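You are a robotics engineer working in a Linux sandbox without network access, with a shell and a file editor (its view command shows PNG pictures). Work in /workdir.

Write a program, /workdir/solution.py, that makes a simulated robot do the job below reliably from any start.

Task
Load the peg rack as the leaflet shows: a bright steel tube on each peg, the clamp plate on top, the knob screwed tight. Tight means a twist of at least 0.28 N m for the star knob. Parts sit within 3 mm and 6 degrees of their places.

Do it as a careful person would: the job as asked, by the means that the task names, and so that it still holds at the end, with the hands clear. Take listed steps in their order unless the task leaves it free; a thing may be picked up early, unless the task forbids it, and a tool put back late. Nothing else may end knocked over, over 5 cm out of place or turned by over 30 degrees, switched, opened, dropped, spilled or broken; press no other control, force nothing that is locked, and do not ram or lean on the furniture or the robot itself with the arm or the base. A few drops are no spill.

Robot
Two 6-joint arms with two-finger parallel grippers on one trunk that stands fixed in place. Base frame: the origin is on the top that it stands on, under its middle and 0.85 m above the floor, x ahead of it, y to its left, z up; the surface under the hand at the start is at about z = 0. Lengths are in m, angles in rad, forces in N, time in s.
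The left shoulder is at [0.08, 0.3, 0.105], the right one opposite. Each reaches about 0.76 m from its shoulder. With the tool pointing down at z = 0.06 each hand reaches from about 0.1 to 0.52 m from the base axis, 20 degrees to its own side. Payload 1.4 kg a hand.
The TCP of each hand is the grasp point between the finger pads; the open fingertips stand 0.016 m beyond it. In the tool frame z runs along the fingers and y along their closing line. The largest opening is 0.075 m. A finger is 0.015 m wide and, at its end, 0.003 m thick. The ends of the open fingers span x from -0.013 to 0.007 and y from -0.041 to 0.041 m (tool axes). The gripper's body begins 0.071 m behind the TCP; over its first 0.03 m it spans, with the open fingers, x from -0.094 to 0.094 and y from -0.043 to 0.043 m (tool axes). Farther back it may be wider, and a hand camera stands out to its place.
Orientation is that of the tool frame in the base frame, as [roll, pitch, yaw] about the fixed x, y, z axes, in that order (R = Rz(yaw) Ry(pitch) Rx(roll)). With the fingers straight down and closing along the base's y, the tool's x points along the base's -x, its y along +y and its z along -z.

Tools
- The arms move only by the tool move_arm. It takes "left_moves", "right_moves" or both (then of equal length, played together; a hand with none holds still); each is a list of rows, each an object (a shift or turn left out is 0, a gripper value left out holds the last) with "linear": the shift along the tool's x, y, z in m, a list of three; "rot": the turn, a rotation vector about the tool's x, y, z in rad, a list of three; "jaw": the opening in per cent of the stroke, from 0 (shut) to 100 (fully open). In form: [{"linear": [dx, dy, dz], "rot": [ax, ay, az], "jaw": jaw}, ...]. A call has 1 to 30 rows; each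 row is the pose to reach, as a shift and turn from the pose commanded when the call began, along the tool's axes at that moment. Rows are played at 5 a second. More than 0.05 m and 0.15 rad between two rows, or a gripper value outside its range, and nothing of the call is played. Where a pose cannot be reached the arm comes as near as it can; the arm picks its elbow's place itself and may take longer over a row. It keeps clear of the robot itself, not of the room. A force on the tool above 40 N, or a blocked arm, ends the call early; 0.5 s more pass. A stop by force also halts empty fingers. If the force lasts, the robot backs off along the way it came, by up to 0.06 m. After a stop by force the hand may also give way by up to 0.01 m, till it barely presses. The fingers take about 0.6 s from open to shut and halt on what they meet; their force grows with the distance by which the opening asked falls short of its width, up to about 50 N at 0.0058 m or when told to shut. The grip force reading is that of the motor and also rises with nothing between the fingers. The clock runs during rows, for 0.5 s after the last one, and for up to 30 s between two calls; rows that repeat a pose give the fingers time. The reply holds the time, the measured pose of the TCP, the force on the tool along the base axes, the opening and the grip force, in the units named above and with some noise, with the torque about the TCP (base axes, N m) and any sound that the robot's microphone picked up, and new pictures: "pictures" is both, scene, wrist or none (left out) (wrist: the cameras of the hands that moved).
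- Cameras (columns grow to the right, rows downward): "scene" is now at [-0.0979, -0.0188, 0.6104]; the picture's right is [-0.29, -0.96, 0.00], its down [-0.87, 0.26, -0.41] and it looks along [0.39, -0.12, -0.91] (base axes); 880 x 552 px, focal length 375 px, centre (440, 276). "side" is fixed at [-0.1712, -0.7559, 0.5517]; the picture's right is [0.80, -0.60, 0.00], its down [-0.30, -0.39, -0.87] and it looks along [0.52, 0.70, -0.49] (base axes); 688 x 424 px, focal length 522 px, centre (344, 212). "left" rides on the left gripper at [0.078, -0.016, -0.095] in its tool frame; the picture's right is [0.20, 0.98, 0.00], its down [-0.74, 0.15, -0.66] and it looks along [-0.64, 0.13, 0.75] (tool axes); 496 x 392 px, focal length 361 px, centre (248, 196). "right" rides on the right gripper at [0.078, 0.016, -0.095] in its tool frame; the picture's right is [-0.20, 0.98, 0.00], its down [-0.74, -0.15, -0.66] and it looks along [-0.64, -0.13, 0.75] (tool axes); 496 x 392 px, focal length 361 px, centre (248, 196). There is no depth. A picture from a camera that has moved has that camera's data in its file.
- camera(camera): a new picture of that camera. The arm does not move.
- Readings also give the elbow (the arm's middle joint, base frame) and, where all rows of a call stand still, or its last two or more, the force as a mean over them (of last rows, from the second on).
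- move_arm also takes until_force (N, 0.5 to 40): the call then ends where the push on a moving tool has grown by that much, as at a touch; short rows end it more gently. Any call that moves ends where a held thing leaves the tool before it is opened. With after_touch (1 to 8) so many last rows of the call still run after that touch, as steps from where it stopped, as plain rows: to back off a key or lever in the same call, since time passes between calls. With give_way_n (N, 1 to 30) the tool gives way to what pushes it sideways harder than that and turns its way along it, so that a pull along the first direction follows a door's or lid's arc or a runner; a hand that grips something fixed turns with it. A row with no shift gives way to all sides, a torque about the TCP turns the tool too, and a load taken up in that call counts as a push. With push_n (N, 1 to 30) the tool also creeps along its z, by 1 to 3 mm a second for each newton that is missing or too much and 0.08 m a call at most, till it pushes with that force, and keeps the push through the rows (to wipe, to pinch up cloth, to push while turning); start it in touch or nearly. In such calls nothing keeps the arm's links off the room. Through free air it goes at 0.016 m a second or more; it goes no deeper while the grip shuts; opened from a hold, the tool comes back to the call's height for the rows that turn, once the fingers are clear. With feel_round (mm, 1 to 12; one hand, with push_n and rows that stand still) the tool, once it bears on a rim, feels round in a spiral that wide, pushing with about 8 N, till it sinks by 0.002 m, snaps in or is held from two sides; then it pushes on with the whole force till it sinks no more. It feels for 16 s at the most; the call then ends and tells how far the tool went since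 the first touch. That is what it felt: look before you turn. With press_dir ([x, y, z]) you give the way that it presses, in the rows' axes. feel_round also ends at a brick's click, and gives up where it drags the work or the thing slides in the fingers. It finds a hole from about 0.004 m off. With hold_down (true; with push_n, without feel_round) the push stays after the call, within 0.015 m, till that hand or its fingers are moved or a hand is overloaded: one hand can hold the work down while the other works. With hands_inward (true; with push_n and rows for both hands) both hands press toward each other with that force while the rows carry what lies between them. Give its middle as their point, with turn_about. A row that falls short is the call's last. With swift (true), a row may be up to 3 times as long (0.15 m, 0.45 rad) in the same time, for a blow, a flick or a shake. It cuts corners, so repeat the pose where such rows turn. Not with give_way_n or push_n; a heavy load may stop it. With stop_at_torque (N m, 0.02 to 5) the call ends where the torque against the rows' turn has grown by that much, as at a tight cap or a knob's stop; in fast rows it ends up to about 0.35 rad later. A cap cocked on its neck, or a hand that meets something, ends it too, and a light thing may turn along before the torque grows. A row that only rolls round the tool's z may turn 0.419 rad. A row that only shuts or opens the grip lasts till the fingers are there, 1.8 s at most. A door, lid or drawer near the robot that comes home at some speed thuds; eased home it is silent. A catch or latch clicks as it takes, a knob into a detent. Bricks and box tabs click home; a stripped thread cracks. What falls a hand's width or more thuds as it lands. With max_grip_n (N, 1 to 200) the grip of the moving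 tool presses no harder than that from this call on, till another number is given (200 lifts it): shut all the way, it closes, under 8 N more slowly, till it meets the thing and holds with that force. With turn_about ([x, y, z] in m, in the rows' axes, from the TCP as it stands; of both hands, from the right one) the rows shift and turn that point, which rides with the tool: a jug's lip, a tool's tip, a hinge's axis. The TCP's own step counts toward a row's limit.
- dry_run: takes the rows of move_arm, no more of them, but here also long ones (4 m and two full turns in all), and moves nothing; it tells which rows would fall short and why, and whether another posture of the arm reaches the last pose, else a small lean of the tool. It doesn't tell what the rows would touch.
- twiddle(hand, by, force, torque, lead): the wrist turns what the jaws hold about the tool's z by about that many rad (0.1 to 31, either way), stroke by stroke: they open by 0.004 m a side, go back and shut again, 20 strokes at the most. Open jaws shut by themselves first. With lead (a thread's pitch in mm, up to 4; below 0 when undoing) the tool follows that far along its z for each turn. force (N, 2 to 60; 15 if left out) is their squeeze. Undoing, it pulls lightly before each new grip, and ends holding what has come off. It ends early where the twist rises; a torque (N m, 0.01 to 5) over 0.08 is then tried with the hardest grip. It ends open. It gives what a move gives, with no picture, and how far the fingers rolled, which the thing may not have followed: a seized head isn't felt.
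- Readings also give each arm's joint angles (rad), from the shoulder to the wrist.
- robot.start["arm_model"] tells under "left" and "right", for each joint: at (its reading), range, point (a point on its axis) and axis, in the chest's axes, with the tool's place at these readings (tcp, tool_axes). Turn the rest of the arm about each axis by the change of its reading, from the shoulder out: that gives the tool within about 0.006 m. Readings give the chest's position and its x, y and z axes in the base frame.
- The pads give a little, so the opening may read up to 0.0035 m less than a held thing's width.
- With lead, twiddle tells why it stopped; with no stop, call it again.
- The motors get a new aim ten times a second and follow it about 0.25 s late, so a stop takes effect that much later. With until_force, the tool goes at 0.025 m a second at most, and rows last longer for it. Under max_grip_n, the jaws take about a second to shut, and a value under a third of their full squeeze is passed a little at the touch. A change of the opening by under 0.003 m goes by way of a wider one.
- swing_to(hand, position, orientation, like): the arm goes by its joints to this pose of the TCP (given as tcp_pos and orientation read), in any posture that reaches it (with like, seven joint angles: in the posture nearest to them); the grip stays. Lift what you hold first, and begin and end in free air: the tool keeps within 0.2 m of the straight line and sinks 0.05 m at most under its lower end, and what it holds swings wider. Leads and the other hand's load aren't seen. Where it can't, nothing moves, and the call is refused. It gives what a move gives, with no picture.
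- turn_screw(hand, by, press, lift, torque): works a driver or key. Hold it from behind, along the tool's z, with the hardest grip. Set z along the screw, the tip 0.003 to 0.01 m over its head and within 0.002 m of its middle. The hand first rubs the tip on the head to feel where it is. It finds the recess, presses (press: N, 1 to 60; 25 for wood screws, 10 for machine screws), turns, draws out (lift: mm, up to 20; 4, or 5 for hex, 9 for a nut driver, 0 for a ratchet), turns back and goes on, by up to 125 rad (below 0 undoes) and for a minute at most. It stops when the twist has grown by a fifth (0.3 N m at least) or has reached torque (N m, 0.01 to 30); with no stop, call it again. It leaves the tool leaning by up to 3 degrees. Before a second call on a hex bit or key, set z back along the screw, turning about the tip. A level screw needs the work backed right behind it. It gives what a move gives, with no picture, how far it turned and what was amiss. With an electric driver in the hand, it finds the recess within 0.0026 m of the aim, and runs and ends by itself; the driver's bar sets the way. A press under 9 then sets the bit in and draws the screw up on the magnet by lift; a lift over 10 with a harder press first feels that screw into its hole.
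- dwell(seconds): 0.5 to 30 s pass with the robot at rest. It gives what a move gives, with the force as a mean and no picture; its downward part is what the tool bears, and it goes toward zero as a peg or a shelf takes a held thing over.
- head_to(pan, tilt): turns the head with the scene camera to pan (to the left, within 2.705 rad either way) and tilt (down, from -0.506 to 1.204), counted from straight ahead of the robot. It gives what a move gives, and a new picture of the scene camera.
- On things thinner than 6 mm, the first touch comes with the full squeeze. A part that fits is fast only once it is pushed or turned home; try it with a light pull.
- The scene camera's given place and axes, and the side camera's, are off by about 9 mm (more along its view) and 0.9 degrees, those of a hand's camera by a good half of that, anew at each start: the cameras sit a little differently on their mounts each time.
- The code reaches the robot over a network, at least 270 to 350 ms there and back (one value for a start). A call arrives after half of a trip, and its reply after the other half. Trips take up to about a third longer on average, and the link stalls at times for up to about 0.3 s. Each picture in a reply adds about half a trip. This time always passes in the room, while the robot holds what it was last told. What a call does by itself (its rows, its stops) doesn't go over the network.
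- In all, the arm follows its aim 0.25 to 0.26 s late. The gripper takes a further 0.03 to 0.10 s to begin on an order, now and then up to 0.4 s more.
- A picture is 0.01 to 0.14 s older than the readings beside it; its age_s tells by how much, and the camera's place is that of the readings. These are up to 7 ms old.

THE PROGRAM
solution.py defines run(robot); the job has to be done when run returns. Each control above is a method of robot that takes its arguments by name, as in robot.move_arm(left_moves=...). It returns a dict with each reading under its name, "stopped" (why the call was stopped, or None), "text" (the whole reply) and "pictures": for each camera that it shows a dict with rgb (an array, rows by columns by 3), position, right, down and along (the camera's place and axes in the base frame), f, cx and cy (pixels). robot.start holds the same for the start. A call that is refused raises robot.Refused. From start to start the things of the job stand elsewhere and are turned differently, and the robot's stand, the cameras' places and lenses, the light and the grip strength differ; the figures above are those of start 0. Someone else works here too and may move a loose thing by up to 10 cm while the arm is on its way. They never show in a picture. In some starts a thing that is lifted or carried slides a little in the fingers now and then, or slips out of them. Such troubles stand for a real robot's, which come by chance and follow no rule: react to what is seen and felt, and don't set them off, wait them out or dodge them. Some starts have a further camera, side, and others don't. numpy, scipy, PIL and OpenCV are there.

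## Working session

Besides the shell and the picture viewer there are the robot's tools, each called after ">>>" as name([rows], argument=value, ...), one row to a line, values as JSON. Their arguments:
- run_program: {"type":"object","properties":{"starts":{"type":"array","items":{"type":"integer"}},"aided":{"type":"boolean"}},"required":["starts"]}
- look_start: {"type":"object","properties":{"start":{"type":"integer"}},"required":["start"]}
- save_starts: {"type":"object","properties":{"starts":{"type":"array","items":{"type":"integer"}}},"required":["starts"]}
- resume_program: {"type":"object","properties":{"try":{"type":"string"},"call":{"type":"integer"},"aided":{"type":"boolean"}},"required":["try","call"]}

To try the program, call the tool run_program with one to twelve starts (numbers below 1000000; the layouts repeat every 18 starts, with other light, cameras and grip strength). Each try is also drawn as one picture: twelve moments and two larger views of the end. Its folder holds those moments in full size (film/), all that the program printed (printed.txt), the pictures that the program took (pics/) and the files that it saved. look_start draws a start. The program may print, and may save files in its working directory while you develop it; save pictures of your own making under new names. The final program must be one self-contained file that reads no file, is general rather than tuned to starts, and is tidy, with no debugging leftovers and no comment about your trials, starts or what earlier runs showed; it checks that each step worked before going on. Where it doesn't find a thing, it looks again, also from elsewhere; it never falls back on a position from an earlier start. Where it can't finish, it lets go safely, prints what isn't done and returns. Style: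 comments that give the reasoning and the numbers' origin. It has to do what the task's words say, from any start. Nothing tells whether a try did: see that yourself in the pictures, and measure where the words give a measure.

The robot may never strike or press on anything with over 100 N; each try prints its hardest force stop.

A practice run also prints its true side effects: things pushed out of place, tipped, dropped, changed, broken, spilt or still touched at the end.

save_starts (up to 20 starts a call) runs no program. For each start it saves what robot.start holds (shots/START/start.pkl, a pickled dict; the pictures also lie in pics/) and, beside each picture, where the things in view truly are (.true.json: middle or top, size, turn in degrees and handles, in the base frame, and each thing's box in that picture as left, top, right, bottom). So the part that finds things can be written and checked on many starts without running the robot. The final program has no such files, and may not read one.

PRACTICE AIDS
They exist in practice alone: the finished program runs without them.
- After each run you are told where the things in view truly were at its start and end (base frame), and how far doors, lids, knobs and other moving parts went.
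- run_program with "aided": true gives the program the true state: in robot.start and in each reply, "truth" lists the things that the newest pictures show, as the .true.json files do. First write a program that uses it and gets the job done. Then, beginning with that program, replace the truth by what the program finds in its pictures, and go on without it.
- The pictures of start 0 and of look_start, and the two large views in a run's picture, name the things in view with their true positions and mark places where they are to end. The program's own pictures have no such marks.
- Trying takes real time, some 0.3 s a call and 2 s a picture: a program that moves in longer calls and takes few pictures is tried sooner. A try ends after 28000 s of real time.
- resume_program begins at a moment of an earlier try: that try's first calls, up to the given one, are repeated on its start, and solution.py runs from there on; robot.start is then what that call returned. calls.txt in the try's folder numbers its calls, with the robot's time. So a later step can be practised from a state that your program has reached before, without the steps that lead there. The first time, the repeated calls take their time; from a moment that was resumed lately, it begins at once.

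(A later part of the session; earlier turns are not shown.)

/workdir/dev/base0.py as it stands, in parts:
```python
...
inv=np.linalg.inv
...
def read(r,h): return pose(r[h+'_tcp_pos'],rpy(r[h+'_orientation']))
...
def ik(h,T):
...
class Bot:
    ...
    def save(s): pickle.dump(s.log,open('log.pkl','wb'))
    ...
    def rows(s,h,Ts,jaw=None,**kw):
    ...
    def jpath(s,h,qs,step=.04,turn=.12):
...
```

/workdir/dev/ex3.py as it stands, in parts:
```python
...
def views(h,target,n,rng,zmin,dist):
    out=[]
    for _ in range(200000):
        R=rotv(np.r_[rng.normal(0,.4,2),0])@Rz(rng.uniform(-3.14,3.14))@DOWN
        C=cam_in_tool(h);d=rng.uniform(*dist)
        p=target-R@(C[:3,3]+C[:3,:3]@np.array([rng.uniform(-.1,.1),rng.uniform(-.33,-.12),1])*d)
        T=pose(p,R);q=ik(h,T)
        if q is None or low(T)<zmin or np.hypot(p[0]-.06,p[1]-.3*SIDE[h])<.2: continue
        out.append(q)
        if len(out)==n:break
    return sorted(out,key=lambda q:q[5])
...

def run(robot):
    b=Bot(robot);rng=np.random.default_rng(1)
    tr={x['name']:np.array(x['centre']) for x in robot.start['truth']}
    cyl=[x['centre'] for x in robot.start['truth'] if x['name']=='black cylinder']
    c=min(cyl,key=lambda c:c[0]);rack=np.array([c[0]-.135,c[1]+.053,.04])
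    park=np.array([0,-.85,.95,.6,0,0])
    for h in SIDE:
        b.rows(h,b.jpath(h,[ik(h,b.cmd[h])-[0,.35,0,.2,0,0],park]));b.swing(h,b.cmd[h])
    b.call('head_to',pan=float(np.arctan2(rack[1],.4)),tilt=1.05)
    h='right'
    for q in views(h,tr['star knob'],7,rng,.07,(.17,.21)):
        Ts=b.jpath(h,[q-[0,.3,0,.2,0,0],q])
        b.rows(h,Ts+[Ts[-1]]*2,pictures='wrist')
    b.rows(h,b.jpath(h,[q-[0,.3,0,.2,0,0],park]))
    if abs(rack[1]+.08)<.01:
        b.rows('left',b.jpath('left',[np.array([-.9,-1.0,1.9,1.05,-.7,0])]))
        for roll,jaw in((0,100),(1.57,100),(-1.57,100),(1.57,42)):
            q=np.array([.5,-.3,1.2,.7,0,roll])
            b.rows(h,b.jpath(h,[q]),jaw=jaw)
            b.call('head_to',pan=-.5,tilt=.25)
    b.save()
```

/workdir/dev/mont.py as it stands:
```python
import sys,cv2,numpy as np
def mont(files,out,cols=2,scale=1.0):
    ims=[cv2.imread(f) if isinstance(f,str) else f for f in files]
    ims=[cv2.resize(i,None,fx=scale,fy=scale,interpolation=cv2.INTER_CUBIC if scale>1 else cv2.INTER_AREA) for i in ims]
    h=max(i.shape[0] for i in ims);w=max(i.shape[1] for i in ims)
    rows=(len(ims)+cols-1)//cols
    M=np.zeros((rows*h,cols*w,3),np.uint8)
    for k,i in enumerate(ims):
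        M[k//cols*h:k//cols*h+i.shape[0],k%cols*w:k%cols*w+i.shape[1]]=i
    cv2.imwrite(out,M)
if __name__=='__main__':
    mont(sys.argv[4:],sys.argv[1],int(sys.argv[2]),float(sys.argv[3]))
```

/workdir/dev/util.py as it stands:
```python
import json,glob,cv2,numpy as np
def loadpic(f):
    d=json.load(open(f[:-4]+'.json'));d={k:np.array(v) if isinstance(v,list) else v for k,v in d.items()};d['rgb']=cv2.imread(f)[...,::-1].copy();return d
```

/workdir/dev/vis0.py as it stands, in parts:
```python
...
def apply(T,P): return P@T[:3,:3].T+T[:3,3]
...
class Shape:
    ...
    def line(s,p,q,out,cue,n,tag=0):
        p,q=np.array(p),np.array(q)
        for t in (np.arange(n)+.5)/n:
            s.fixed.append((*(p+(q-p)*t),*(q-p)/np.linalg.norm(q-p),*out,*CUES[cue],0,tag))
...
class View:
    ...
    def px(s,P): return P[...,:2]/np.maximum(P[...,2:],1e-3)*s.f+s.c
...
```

View /workdir/runs/005_start4/pics/007_scene.png

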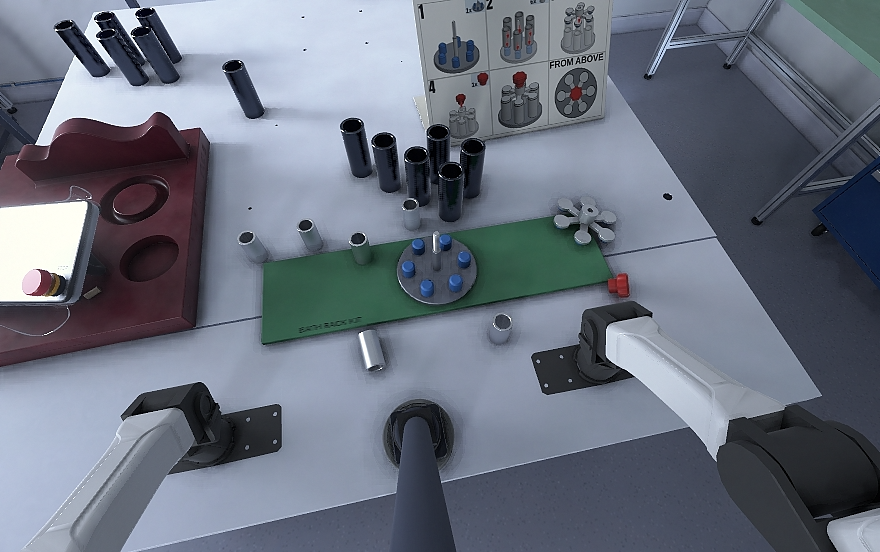

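View /workdir/runs/005_start7/pics/007_scene.png

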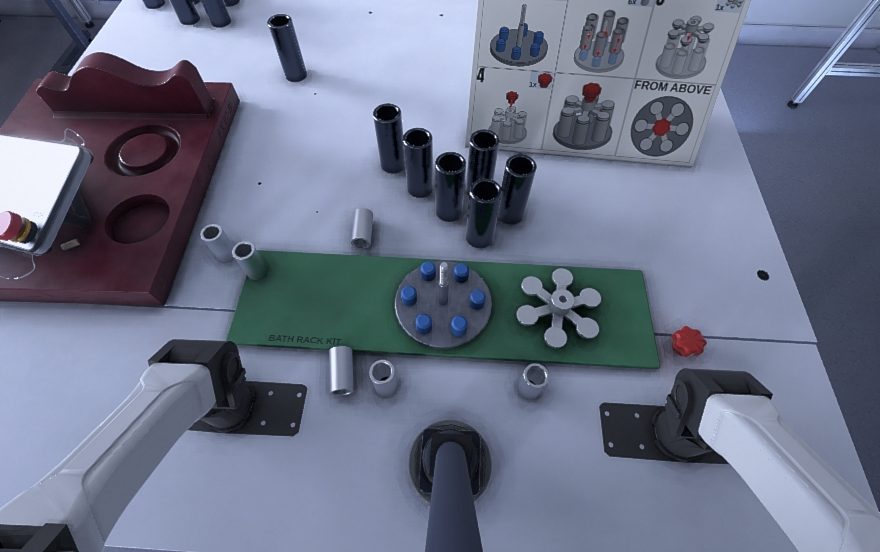

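```bash
cd /workdir && python3 - <<'E'
import json,glob
for s in range(18):
    seen={}
    for f in glob.glob(f'shots/{s}/pics/*.true.json'):
        d=json.load(open(f))
        L=d if isinstance(d,list) else d.get('things',d)
        for x in L:
            seen[(x['name'],tuple(x['centre']))]=x
    c=min([k[1] for k in seen if k[0]=='black cylinder'],key=lambda c:c[0])
    rk=(round(c[0]-.135,3),round(c[1]+.053,3))
    f=lambda x:f"({x['centre'][0]:.3f},{x['centre'][1]:.3f},{x['centre'][2]*1000:.0f}{'L' if x.get('tilt',x.get('tilt_deg',0))>20 else ''})"
    print(s,'rack',rk,'T',' '.join(f(x) for k,x in seen.items() if k[0]=='bright tube'),'P',*[f(x) for k,x in seen.items() if k[0]=='clamp plate'],'K',*[f(x) for k,x in seen.items() if k[0]=='star knob'])
print(x)
E
```

```text
0 rack (0.275, -0.03) T (0.406,0.294,16L) (0.349,0.134,42) (0.404,0.192,30) (0.136,-0.126,30) (0.253,0.265,42) (0.173,0.014,30) P (0.275,-0.200,31) K (0.163,-0.373,16)
1 rack (0.275, -0.13) T (0.381,0.001,30) (0.293,0.035,42) (0.142,-0.050,30) (0.148,0.094,16L) (0.413,0.139,30) (0.224,0.209,30) P (0.275,-0.300,31) K (0.139,-0.389,16)
2 rack (0.225, -0.13) T (0.357,0.020,16L) (0.325,0.161,30) (0.263,0.021,42) (0.250,0.237,30) (0.175,-0.017,42) (0.128,0.053,30) P (0.262,-0.292,31) K (0.232,-0.413,28)
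3 rack (0.275, -0.03) T (0.136,0.185,16L) (0.191,0.327,16L) (0.284,0.188,42) (0.401,0.205,30) (0.153,0.117,30) (0.389,0.145,30) P (0.318,-0.203,31) K (0.186,-0.358,16)
4 rack (0.275, -0.08) T (0.387,0.138,30) (0.136,-0.158,30) (0.380,0.241,30) (0.146,0.053,16L) (0.397,-0.054,30) (0.330,0.047,42) P (0.328,-0.384,26) K (0.178,-0.387,19L)
5 rack (0.275, -0.03) T (0.172,0.193,30) (0.147,-0.033,30) (0.396,0.240,30) (0.417,0.123,30) (0.153,0.025,30) (0.253,0.330,30) P (0.204,-0.196,28) K (0.330,-0.187,28)
6 rack (0.275, 0.17) T (0.201,0.509,30) (0.151,0.458,30) (0.383,0.242,30) (0.324,0.358,42) (0.287,0.538,30) (0.309,0.445,42) P (0.164,-0.002,26) K (0.209,-0.183,16)
7 rack (0.225, 0.02) T (0.354,0.161,16L) (0.265,0.313,42) (0.301,0.377,30) (0.108,-0.105,30) (0.112,0.155,16L) (0.101,0.092,30) P (0.225,-0.150,31) K (0.182,-0.330,16)
8 rack (0.275, -0.03) T (0.378,0.109,30) (0.143,0.162,30) (0.198,0.213,42) (0.399,0.198,30) (0.275,0.096,42) (0.167,-0.048,30) P (0.345,-0.204,28) K (0.296,-0.382,16)
9 rack (0.325, -0.377) T (0.405,-0.211,30) (0.333,-0.074,16L) (0.224,-0.077,30) (0.389,-0.391,30) (0.142,-0.184,30) (0.175,-0.275,30) P (0.165,-0.595,26) K (0.287,-0.770,21L)
10 rack (0.325, -0.377) T (0.218,-0.094,30) (0.281,-0.563,42) (0.162,-0.145,30) (0.407,-0.318,16L) (0.396,-0.146,16L) (0.416,-0.192,30) P (0.168,-0.605,27) K (0.298,-0.776,16)
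11 rack (0.275, -0.03) T (0.403,0.071,30) (0.167,0.306,16L) (0.142,0.217,30) (0.295,0.333,16L) (0.407,0.265,30) (0.167,0.127,30) P (0.312,-0.199,31) K (0.166,-0.095,16)
12 rack (0.275, -0.13) T (0.373,0.038,30) (0.165,0.020,30) (0.198,0.227,30) (0.335,0.224,30) (0.178,0.136,30) (0.407,0.097,30) P (0.216,-0.333,31) K (0.239,-0.501,16)
13 rack (0.275, -0.13) T (0.373,0.134,30) (0.163,-0.271,30) (0.416,0.004,30) (0.151,0.019,16L) (0.208,0.228,30) (0.299,0.231,30) P (0.328,-0.375,31) K (0.142,-0.134,16)
14 rack (0.225, 0.07) T (0.161,0.185,42) (0.363,0.209,30) (0.128,0.176,30) (0.270,0.439,16L) (0.175,0.406,30) (0.302,0.315,42) P (0.278,-0.239,26) K (0.111,-0.106,16)
15 rack (0.275, -0.08) T (0.382,0.049,30) (0.315,0.259,30) (0.152,0.120,30) (0.346,0.121,42) (0.139,0.003,30) (0.405,0.134,30) P (0.275,-0.250,31) K (0.331,-0.382,28)
16 rack (0.275, -0.03) T (0.289,0.227,42) (0.168,-0.064,30) (0.140,-0.013,30) (0.152,0.087,16L) (0.262,0.170,42) (0.219,0.263,42) P (0.330,-0.208,31) K (0.196,-0.198,28)
17 rack (0.275, -0.03) T (0.177,0.183,30) (0.389,0.137,30) (0.406,0.206,30) (0.166,0.032,30) (0.261,0.320,16L) (0.149,0.105,16L) P (0.275,-0.200,31) K (0.307,-0.327,28)
{'name': 'black cylinder', 'centre': [0.509, 0.024, 0.059], 'size': [0.047, 0.047, 0.118], 'yaw': -53.0, 'tilt': 0, 'foot_top_z': [0.0, 0.118]}
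```

```bash
cd /workdir && sed -i "s/views(h,tr\['star knob'\],7,rng,.07,(.17,.21))/views(h,tr['star knob'],7,rng,.065,(.19,.26))/; s/<.2: continue/<.19: continue/" dev/ex3.py && python3 - <<'E'
s=open('dev/ex3.py').read()
s=s.replace("    b.rows(h,b.jpath(h,[q-[0,.3,0,.2,0,0],park]))\n","    b.rows(h,b.jpath(h,[ik(h,b.cmd[h])-[0,.3,0,.2,0,0],park]))\n")
s=s.replace("def run(robot):\n    b=Bot(robot);rng","def run(robot):\n    b=Bot(robot)\n    try: go(robot,b)\n    finally: b.save()\ndef go(robot,b):\n    rng")
open('dev/ex3.py','w').write(s)
E
cd dev && python3 - <<'E'
exec(open('base0.py').read());exec(open('ex3.py').read())
rng=np.random.default_rng(1)
for t in ([.178,-.387,.019],[.182,-.33,.016],[.287,-.77,.02]):
    print(np.array(views('right',np.array(t),7,rng,.065,(.19,.26))))
E
cd .. && cat dev/base0.py dev/ex3.py > solution.py
```

```text
[[-0.5964 -0.1928  2.0711  1.4771 -0.0197 -2.0233]
 [-1.0918 -0.0769  2.0453  1.4577 -0.2371  1.5362]
 [-0.6487 -0.2009  2.0117  1.4665  0.0576  1.7733]
 [-0.7572 -0.3145  2.0466  1.44   -0.0332  1.8903]
 [-0.8365 -0.2768  2.0221  1.5073  0.004   1.9371]
 [-0.1536 -0.1731  2.0206  1.4725  0.2629  1.9685]
 [-1.0538 -0.1997  2.1271  1.422  -0.1383  2.0165]]
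[[-0.4936 -0.0766  2.0314  1.4893 -0.1163  1.5893]
 [-0.591  -0.0636  2.0293  1.5013 -0.1205  1.6626]
 [-0.5789 -0.1745  2.1126  1.4386 -0.1167  1.8225]
 [-0.7147 -0.1978  2.0784  1.5107 -0.2098  1.8379]
 [-0.4673 -0.0192  2.0064  1.5028 -0.0802  1.8571]
 [-0.5    -0.1474  2.0868  1.4611 -0.0596  1.9185]
 [-0.2079 -0.2654  2.052   1.49    0.0604  2.029 ]]
[[-1.2774  0.4257  1.4377  0.91   -0.2938 -1.9907]
 [-0.9287  0.8268  0.8367  1.3132  0.2814 -1.3118]
 [-0.872   0.8356  0.8436  1.2399  0.4813 -0.8538]
 [-1.0907  0.6865  0.741   1.3918  0.0273  0.484 ]
 [-1.1592  0.9102  0.5911  1.4251 -0.0308  0.5647]
 [-1.1209  0.4695  1.2964  1.0139 -0.017   0.589 ]
 [-1.0715  0.6736  1.0079  1.1806  0.0623  0.8612]]
```

>>> run_program(starts=[4,9], aided=true)

```text
start 4: the program ran to its end; ended at 95 s after 25 calls; force stops 0; side effects: none; picture: runs/006_start4/film.png
truly, at the start (base frame, m): bright tube middle [0.387, 0.138, 0.03], turned -143.0 degrees; bright tube middle [0.136, -0.158, 0.03], turned 171.0 degrees; bright tube middle [0.38, 0.241, 0.03], turned 115.0 degrees; bright tube middle [0.146, 0.053, 0.016], turned 97.0 degrees; bright tube middle [0.397, -0.054, 0.03], turned 17.0 degrees; bright tube middle [0.33, 0.047, 0.042], turned -89.0 degrees; clamp plate middle [0.328, -0.384, 0.026], turned -90.0 degrees; star knob middle [0.178, -0.387, 0.019], turned 42.0 degrees; black cylinder middle [0.461, -0.186, 0.059], turned 58.0 degrees; black cylinder middle [0.41, -0.133, 0.059], turned 21.0 degrees; black cylinder middle [0.512, -0.131, 0.059], turned 95.0 degrees; black cylinder middle [0.46, -0.08, 0.059], turned -16.0 degrees; peg rack middle [0.275, -0.08, 0.069], turned -90.0 degrees; teach pendant middle [0.379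, 0.572, 0.101], turned -90.0 degrees; green kit board middle [0.275, -0.08, 0.006], turned -90.0 degrees; red fixture board middle [0.478, 0.544, 0.072], turned -88.0 degrees
truly, at the end (base frame, m): bright tube middle [0.387, 0.138, 0.03], turned -143.0 degrees; bright tube middle [0.136, -0.158, 0.03], turned 171.0 degrees; bright tube middle [0.38, 0.241, 0.03], turned 115.0 degrees; bright tube middle [0.397, -0.054, 0.03], turned 17.0 degrees; bright tube middle [0.33, 0.047, 0.042], turned -89.0 degrees; clamp plate middle [0.328, -0.384, 0.026], turned -90.0 degrees; star knob middle [0.178, -0.387, 0.019], turned 42.0 degrees; teach pendant middle [0.379, 0.572, 0.101], turned -90.0 degrees
truly, parts that move: emergency stop button slides from 0 (shut) to 5 (open) mm: 0 at the start, 0 to 0 on the way, 0 at the end; loose back film margin turns from -100 (shut) to 100 (open) degrees: -0 at the start, -0 to -0 on the way, -0 at the end; loose front film margin turns from -100 (shut) to 100 (open) degrees: 0.1 at the start, 0.1 to 0.1 on the way, 0.1 at the end

start 9: the program ran to its end; ended at 55 s after 14 calls; force stops 0; side effects: none; picture: runs/006_start9/film.png
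truly, at the start (base frame, m): bright tube middle [0.405, -0.211, 0.03], turned -23.0 degrees; bright tube middle [0.333, -0.074, 0.016], turned -177.0 degrees; bright tube middle [0.224, -0.077, 0.03], turned -28.0 degrees; bright tube middle [0.389, -0.391, 0.03], turned 19.0 degrees; bright tube middle [0.142, -0.184, 0.03], turned 40.0 degrees; bright tube middle [0.175, -0.275, 0.03], turned 149.0 degrees; clamp plate middle [0.165, -0.595, 0.026], turned 95.0 degrees; star knob middle [0.287, -0.77, 0.021], turned 8.0 degrees; teach pendant middle [0.379, 0.222, 0.101], turned -90.0 degrees; black cylinder middle [0.509, -0.376, 0.059], turned -53.0 degrees; loose front film margin middle [0.283, 0.211, 0.072], turned to 0.1 degrees (shut -100.0, open 100.0); black cylinder middle [0.46, -0.43, 0.059], turned -16.0 degrees; black cylinder middle [0.563, -0.322, 0.059], turned -90.0 degrees; red fixture board middle [0.478, 0.194, 0.072], turned -88.0 degrees; emergency stop button middle [0.287, 0.136, 0.145], slid to 0.0 (shut 0.0, open 0.005); loose back film margin middle [0.423, 0.101, 0.169], turned to -0.0 degrees (shut -100.0, open 100.0)
truly, at the end (base frame, m): bright tube middle [0.405, -0.211, 0.03], turned -23.0 degrees; bright tube middle [0.333, -0.074, 0.016], turned -177.0 degrees; bright tube middle [0.224, -0.077, 0.03], turned -28.0 degrees; bright tube middle [0.389, -0.391, 0.03], turned 19.0 degrees; bright tube middle [0.142, -0.184, 0.03], turned 40.0 degrees; bright tube middle [0.175, -0.275, 0.03], turned 149.0 degrees; clamp plate middle [0.165, -0.595, 0.026], turned 95.0 degrees; star knob middle [0.287, -0.77, 0.021], turned 8.0 degrees
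truly, parts that move: loose front film margin turns from -100 (shut) to 100 (open) degrees: 0.1 at the start, 0.1 to 0.1 on the way, 0.1 at the end; emergency stop button slides from 0 (shut) to 5 (open) mm: 0 at the start, 0 to 0 on the way, 0 at the end; loose back film margin turns from -100 (shut) to 100 (open) degrees: -0 at the start, -0 to -0 on the way, -0 at the end
```

```bash
cd /workdir && ls runs/006_start4/pics/*.png runs/006_start9/pics/*.png | xargs -n1 basename | tr '\n' ' '; python3 dev/mont.py v/k1.png 3 1.0 $(ls runs/006_start4/pics/0[01][0-9]_right.png | tail -n +2 | head -3) $(ls runs/006_start9/pics/0[01][0-9]_right.png | tail -n +2 | head -6); python3 dev/mont.py v/g1.png 2 0.9 $(ls runs/006_start4/pics/*_scene.png | tail -4)
```

```text
000_left.png 000_right.png 000_scene.png 000_side.png 007_scene.png 010_right.png 013_right.png 014_right.png 016_right.png 017_right.png 019_right.png 020_right.png 028_scene.png 030_scene.png 033_scene.png 036_scene.png 000_left.png 000_right.png 000_scene.png 000_side.png 007_scene.png 010_right.png 011_right.png 013_right.png 014_right.png 016_right.png 017_right.png 019_right.png 
```

View /workdir/v/k1.png

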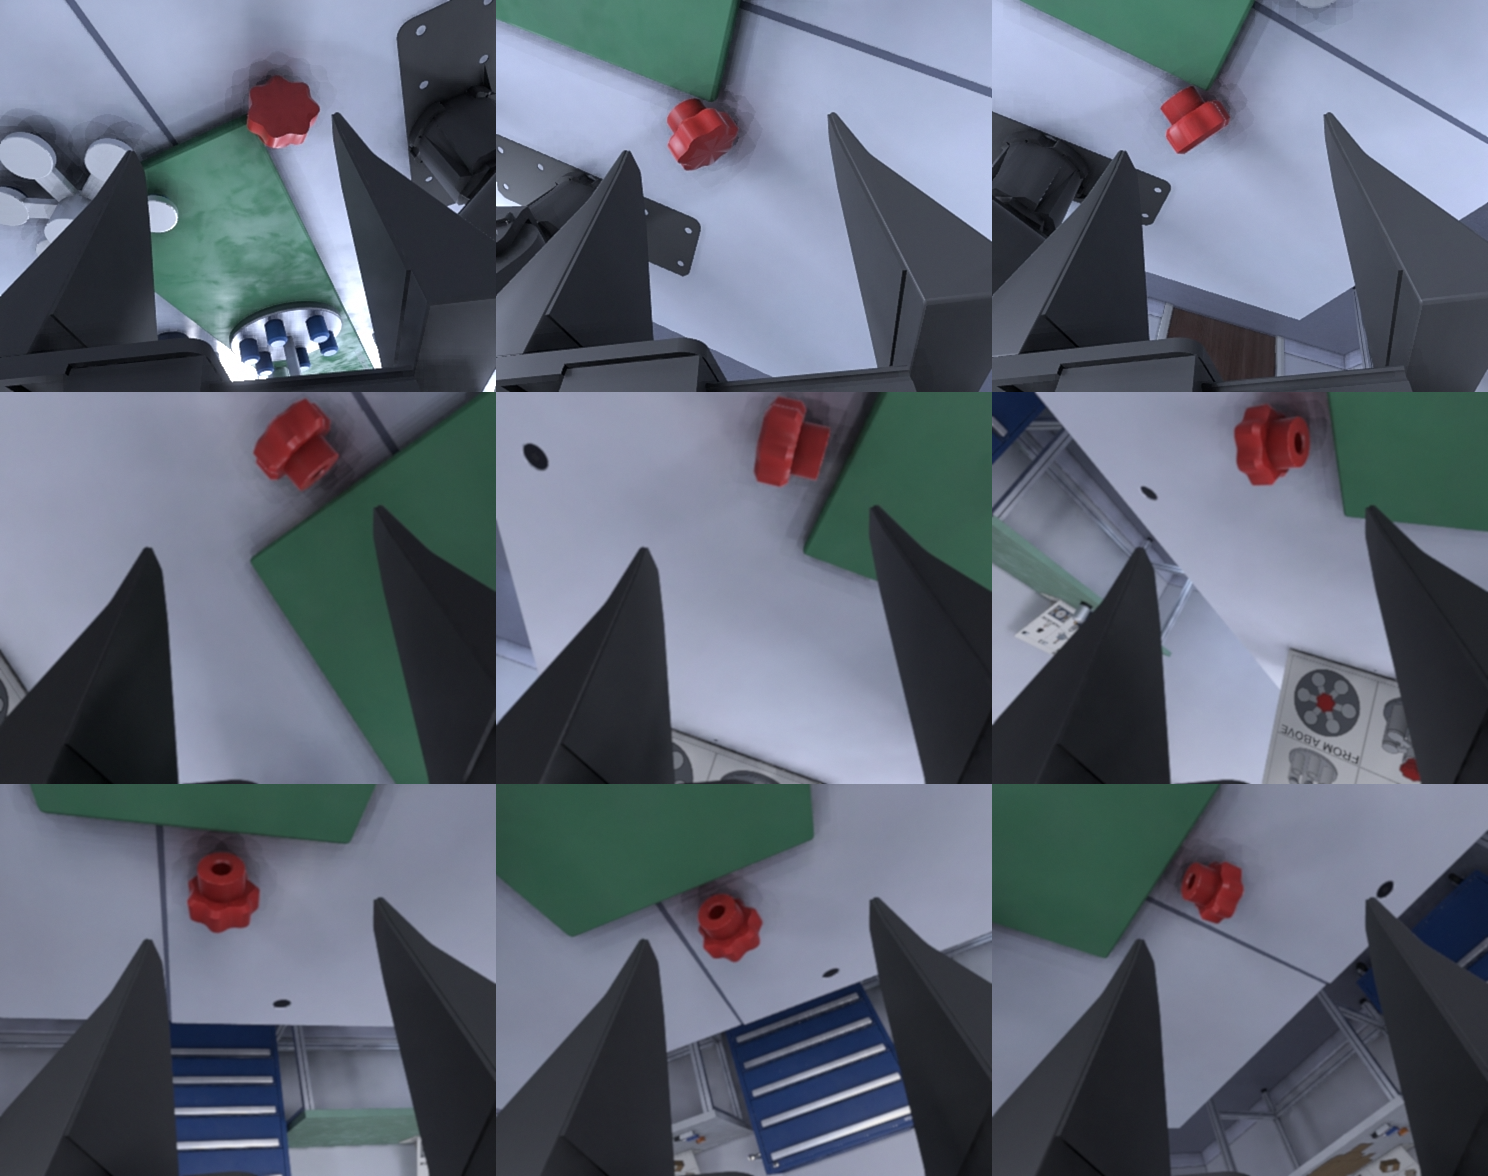

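View /workdir/v/g1.png

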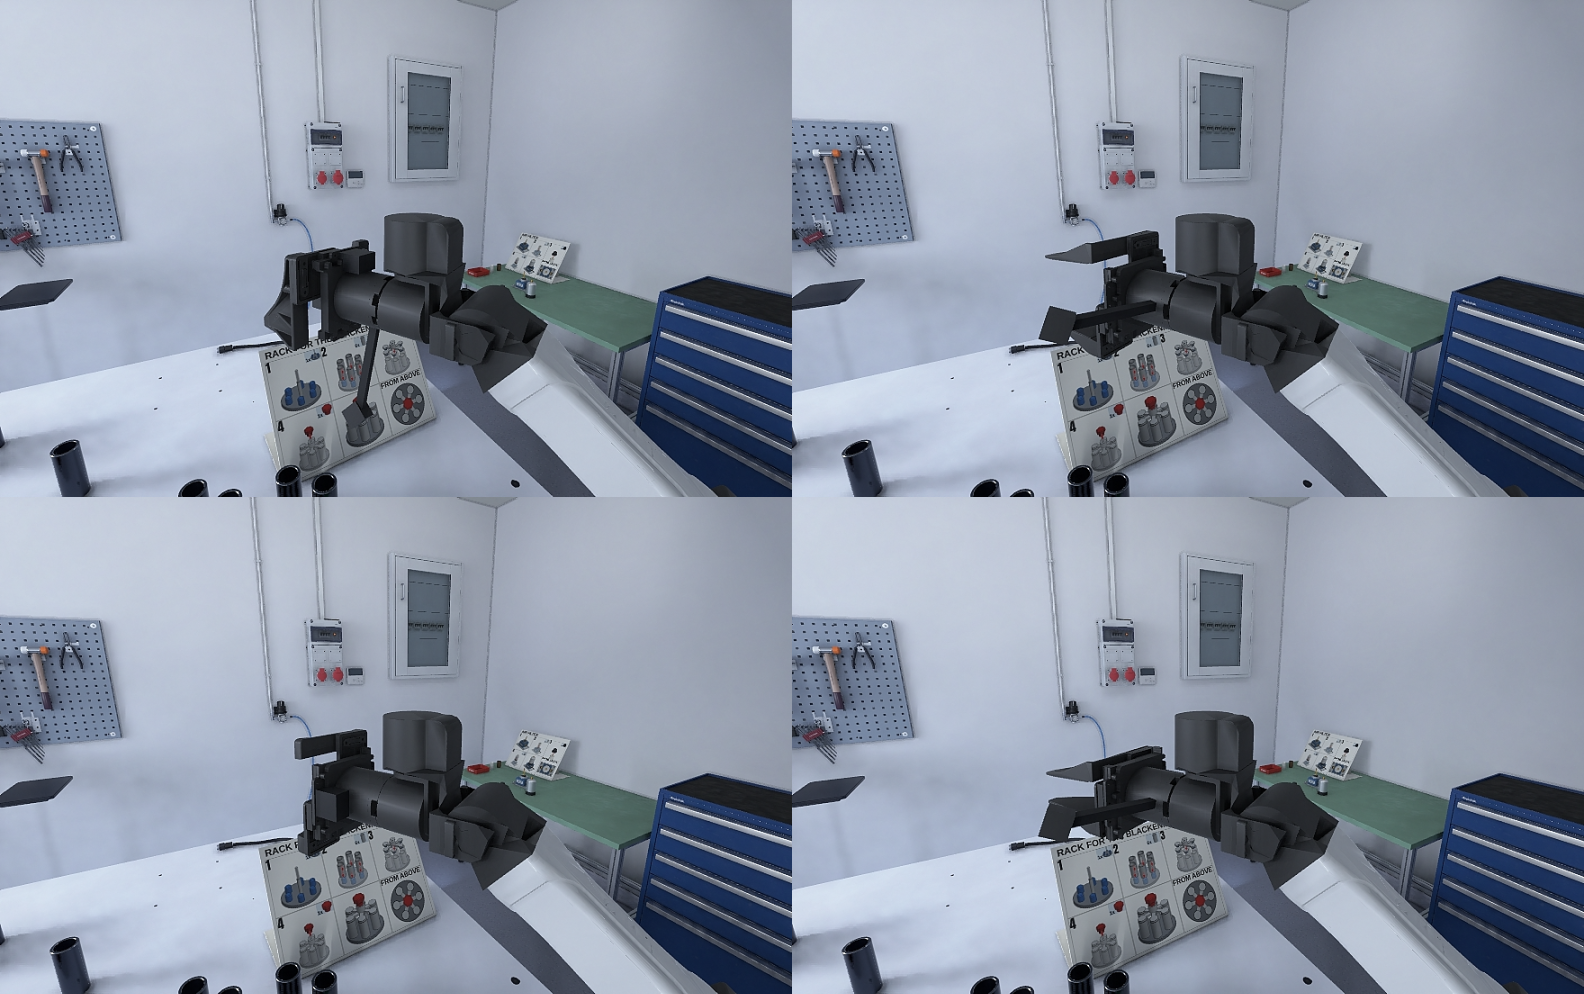

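```bash
cd /workdir/dev && export OMP_NUM_THREADS=1 && python3 - <<'E'
from vis0 import *
from mont import mont
log=pickle.load(open('../runs/006_start4/log.pkl','rb'))
ims=[]
for name,kw,r,cmd in log[-8:]:
    if name!='head_to':continue
    v=View(r['pictures']['scene']);T=inv(v.pose)@read(r,'right');k=3
    im=cv2.resize(np.clip(v.rgb[...,::-1].astype(float)*1.9,0,255).astype(np.uint8),None,fx=k,fy=k,interpolation=cv2.INTER_CUBIC)
    def L(a,b,c):
        p=(v.px(apply(T,np.array([a,b],float)))+.5)*k
        cv2.line(im,tuple(p[0].astype(int).tolist()),tuple(p[1].astype(int).tolist()),c,1)
    L([0,0,.016],[0,0,-.2],(0,255,255));L([-.044,0,-.05],[-.044,0,-.24],(255,0,255))
    for z in(-.071,-.101):
        for a,b in(((-.094,-.043),(.094,-.043)),((.094,-.043),(.094,.043)),((.094,.043),(-.094,.043)),((-.094,.043),(-.094,-.043))): L([*a,z],[*b,z],(0,255,0) if z>-.08 else (255,128,0))
    L([0,-.0375,0],[0,.0375,0],(0,0,255));L([.078,.016,-.095],[0,0,0],(0,0,255))
    ims.append(im[200*k:490*k,260*k:560*k])
mont(ims,'../v/g2.png',2,0.9)
E
```

```text
(no output)
```

View /workdir/v/g2.png

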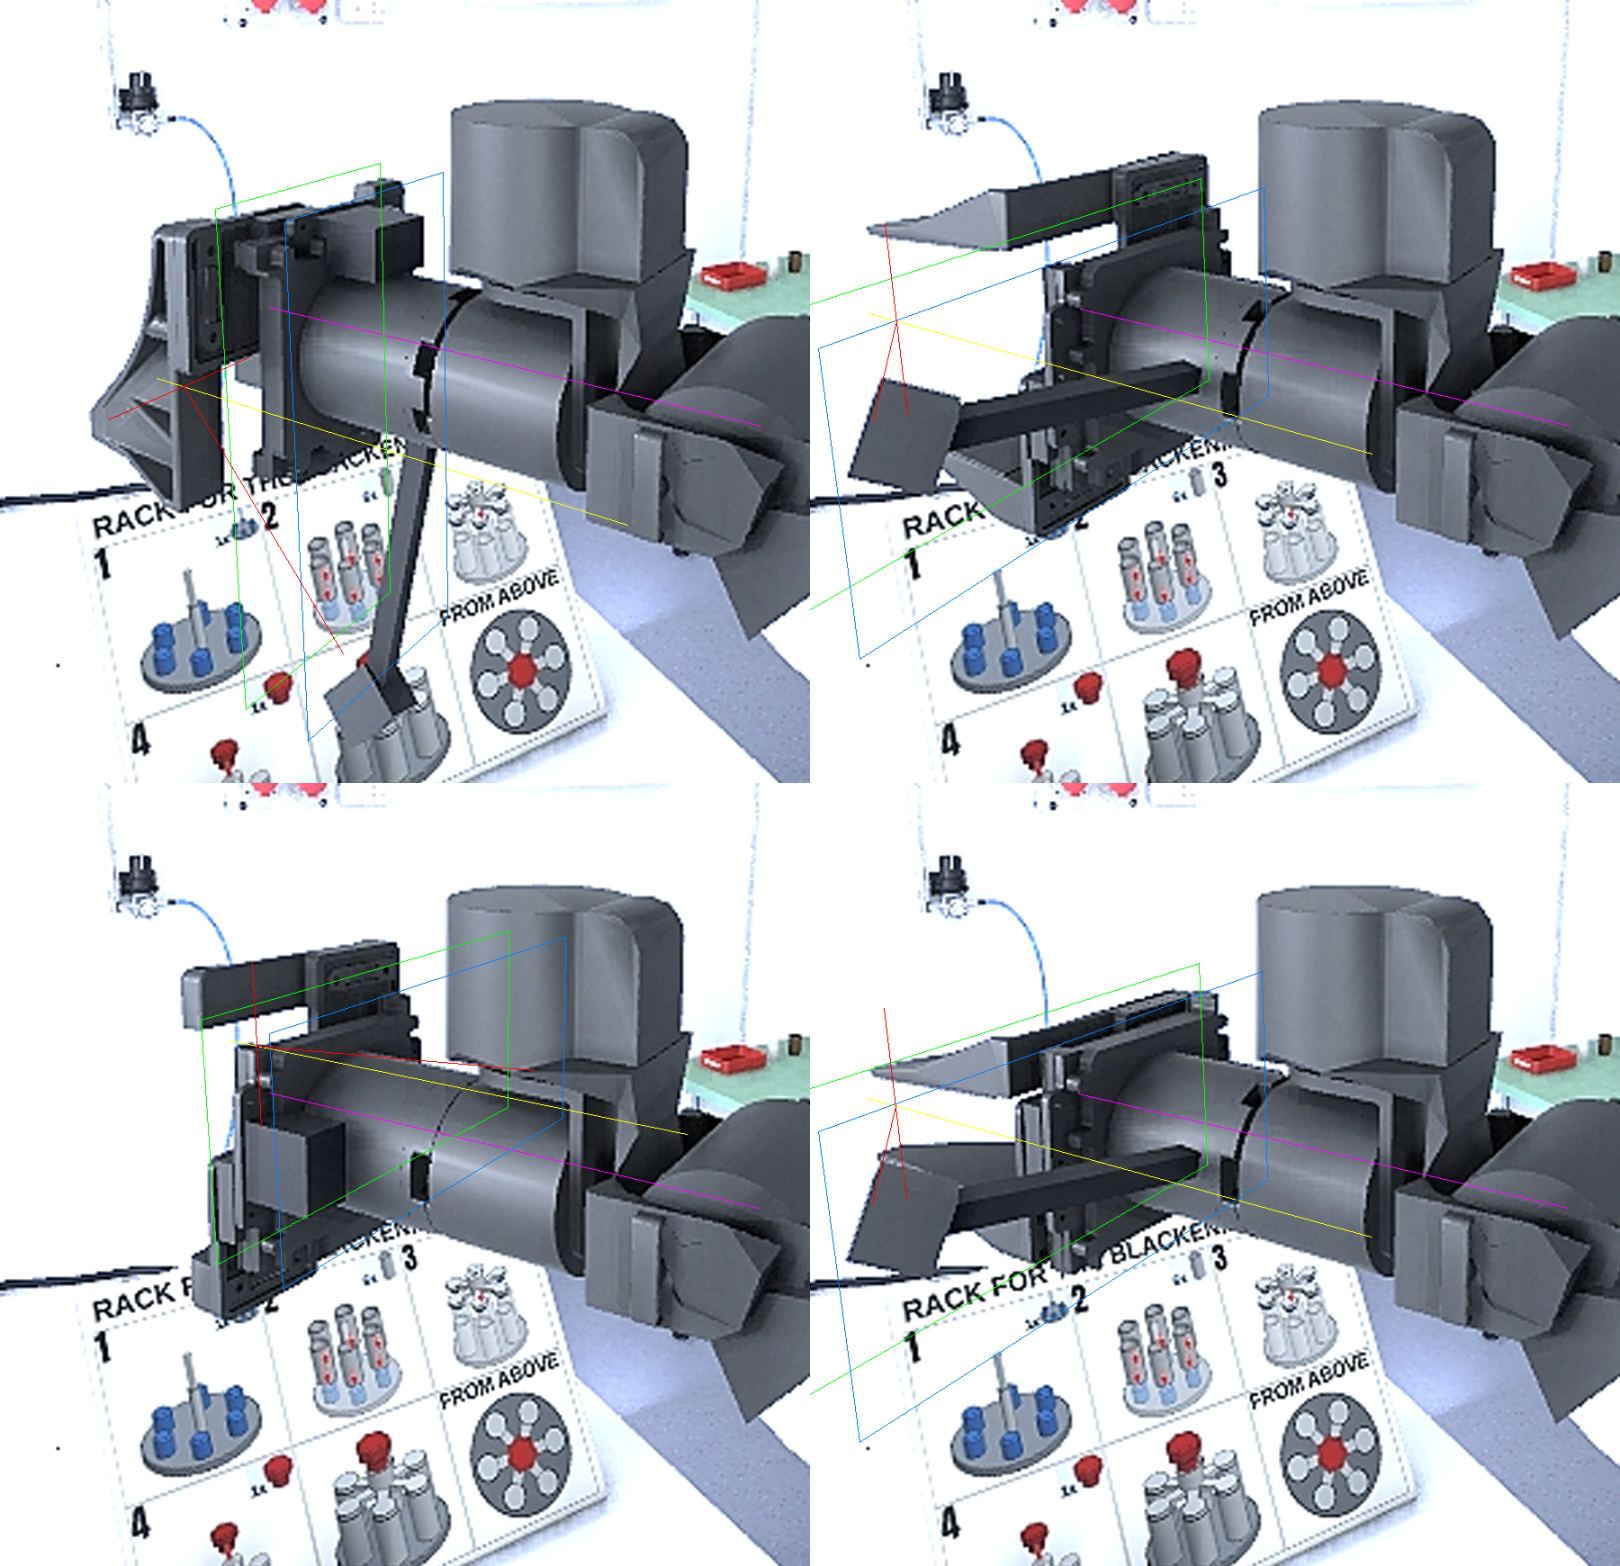

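```bash
cd /workdir/dev && cat cal3.py | head -70; ls ../runs/003_start3/pics/*_right.png | xargs -n1 basename | tr '\n' ' '; python3 mont.py ../v/p1.png 3 1.1 $(ls ../runs/003_start3/pics/*_right.png | tail -6)
```

```text
from vis0 import *
from util import *
from mont import mont
import inspect
M=pickle.load(open('v/mounts.pkl','rb'))
RK={3:(.275,-.03),4:(.275,-.08),9:(.275,-.43),7:(.225,.02),6:(.275,.17)}
V=[]
for s,d in((3,'003_start3'),(4,'004_start4'),(9,'004_start9'),(7,'004_start7'),(6,'004_start6')):
    for h in SIDE:
        L=sorted(glob.glob(f'runs/{d}/pics/*{h}.png'))[1:];L=L[:16] if s==3 else L[4:18]
        for f in L:
            v=View(loadpic(f));v.h=h;v.s=s;v.X=cam_in_tool(h)@nudge(M[s,h]);maskfingers(v,v.X,.075);balance(v);v.Tw=pose([*RK[s],.012],Rz(np.pi/2))
            v.tool=v.pose@inv(cam_in_tool(h));v.pose=v.tool@v.X;V.append(v)
fn=rack;par={k:p.default for k,p in inspect.signature(fn).parameters.items()};sp=[.02]*3+[.1]*3;sh=fn()
for v in V:
    d=search(v,sh,inv(v.pose)@v.Tw,60);v.x=v.fit([sh],lambda x:[inv(v.pose@nudge(x))@v.Tw],[0,0,0,d[1],-d[0],0],sp,(8,6,4,3,2,1.5,1))[0]
for it in range(7):
    sh=fn(**par)
    for v in V: v.x,v.q,v.e=v.fit([sh],lambda x:[inv(v.pose@nudge(x))@v.Tw],v.x,sp,(2,1.5,1,1) if it<2 else (1,1));v.e['t']=np.sum(v.e['uv']*v.e['n'],1)+v.e['off']
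    keys=[k for k in par if k not in('R','hp')];U=[v for v in V if v.q>.5]
    z=np.array([par[k] for k in keys]);shs=[fn(**{**par,k:par[k]+1e-5}) for k in keys];H=np.eye(len(z))*1e4;g=np.zeros(len(z))
    for v in U:
        def f(sh,x):
            T=inv(v.pose@nudge(x))@v.Tw;P=sh.outline(inv(T)[:3,3])[0][v.e['idx']]
            return np.sum(v.px(apply(T,P))*v.e['n'],1)-v.e['t']
        r=f(sh,v.x);A=np.array([(f(s,v.x)-r)/1e-5 for s in shs]).T;B=np.array([(f(sh,v.x+1e-5*d)-r)/1e-5 for d in np.eye(6)]).T
        W=v.e['w']/(1+(r/1.)**2)**2;A=A-B@np.linalg.solve((B.T*W)@B,(B.T*W)@A)
        H+=(A.T*W)@A;g+=(A.T*W)@r
    par.update(zip(keys,z-1.5*np.linalg.solve(H,g)))
    if it>5:print({k:round(float(a)*1000,2) for k,a in par.items()},np.mean([v.q for v in V]),len(U),len(V))
tag=np.concatenate([v.e['tag'] for v in U]);res=np.concatenate([v.e['res'] for v in U]);w=np.concatenate([v.e['w'] for v in U])
for t in (7,8,9,10,11): k=tag==t;print(t,k.sum(),'good %.2f med %.2f mad %.2f w %.2f'%(np.mean((w[k]>.2)&(abs(res[k])<1)),np.median(res[k]),np.median(abs(res[k])),np.median(w[k])))
pickle.dump([(v.s,v.h,v.tool,v.X,v.pose@nudge(v.x),v.e['H'],v.q) for v in U],open('v/cal3.pkl','wb'))
mont([v.draw(v.e,3)[:750,300:1200] for v in (V[7],V[40],V[80],V[100])],'v/a.png',2)
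000_right.png 009_right.png 010_right.png 011_right.png 013_right.png 014_right.png 015_right.png 017_right.png 018_right.png 019_right.png 021_right.png 022_right.png 024_right.png 025_right.png 026_right.png 028_right.png 029_right.png 034_right.png 035_right.png 036_right.png 037_right.png 039_right.png 040_right.png 
```

View /workdir/v/p1.png

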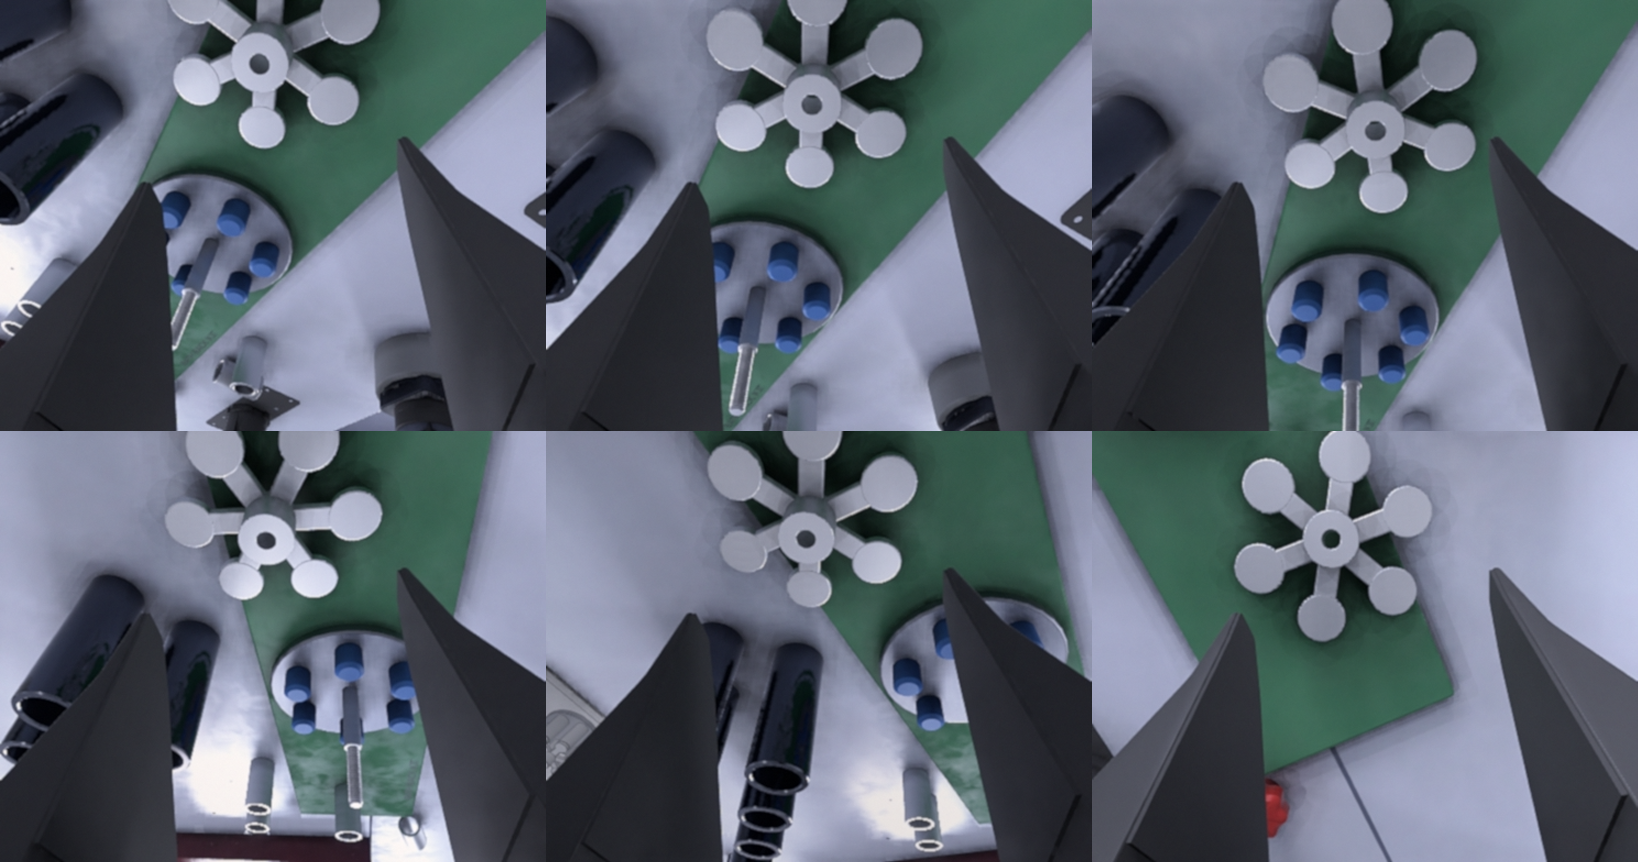

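```bash
cd /workdir/dev && python3 - <<'E'
from util import *
from mont import mont
ims=[]
for f in sorted(glob.glob('../runs/006_start4/pics/*right.png'))[1:5]+sorted(glob.glob('../runs/006_start9/pics/*right.png'))[1:5]:
    a=cv2.imread(f);b=a.astype(int);m=(b[...,2]-b[...,1]>50).astype(np.uint8);n,l,st,c=cv2.connectedComponentsWithStats(m);k=1+np.argmax(st[1:,4]);x,y=c[k].astype(int)
    a=cv2.copyMakeBorder(a,60,60,60,60,0);ims.append(a[y+5:y+115,x+5:x+115])
for s in (0,3,7,11,14,17,5,8):
    d=json.load(open(f'../shots/{s}/pics/000_left.true.json'));d=d if isinstance(d,list) else d['things']
    T=[x for x in d if x['name']=='bright tube'];T.sort(key=lambda x:-(x['box'][2]-x['box'][0]))
    if not T: continue
    l,t,r,b=T[0]['box'];x,y=int(l+r)//2,int(t+b)//2;a=cv2.copyMakeBorder(cv2.imread(f'../shots/{s}/pics/000_left.png'),110,110,110,110,0);ims.append(cv2.resize(a[y+20:y+200,x+20:x+200],(110,110),interpolation=cv2.INTER_AREA))
mont(ims,'../v/a.png',4,3.4)
E
```

```text
Traceback (most recent call last):
  File "<stdin>", line 9, in <module>
  File "<stdin>", line 9, in <lambda>
KeyError: 'box'
```

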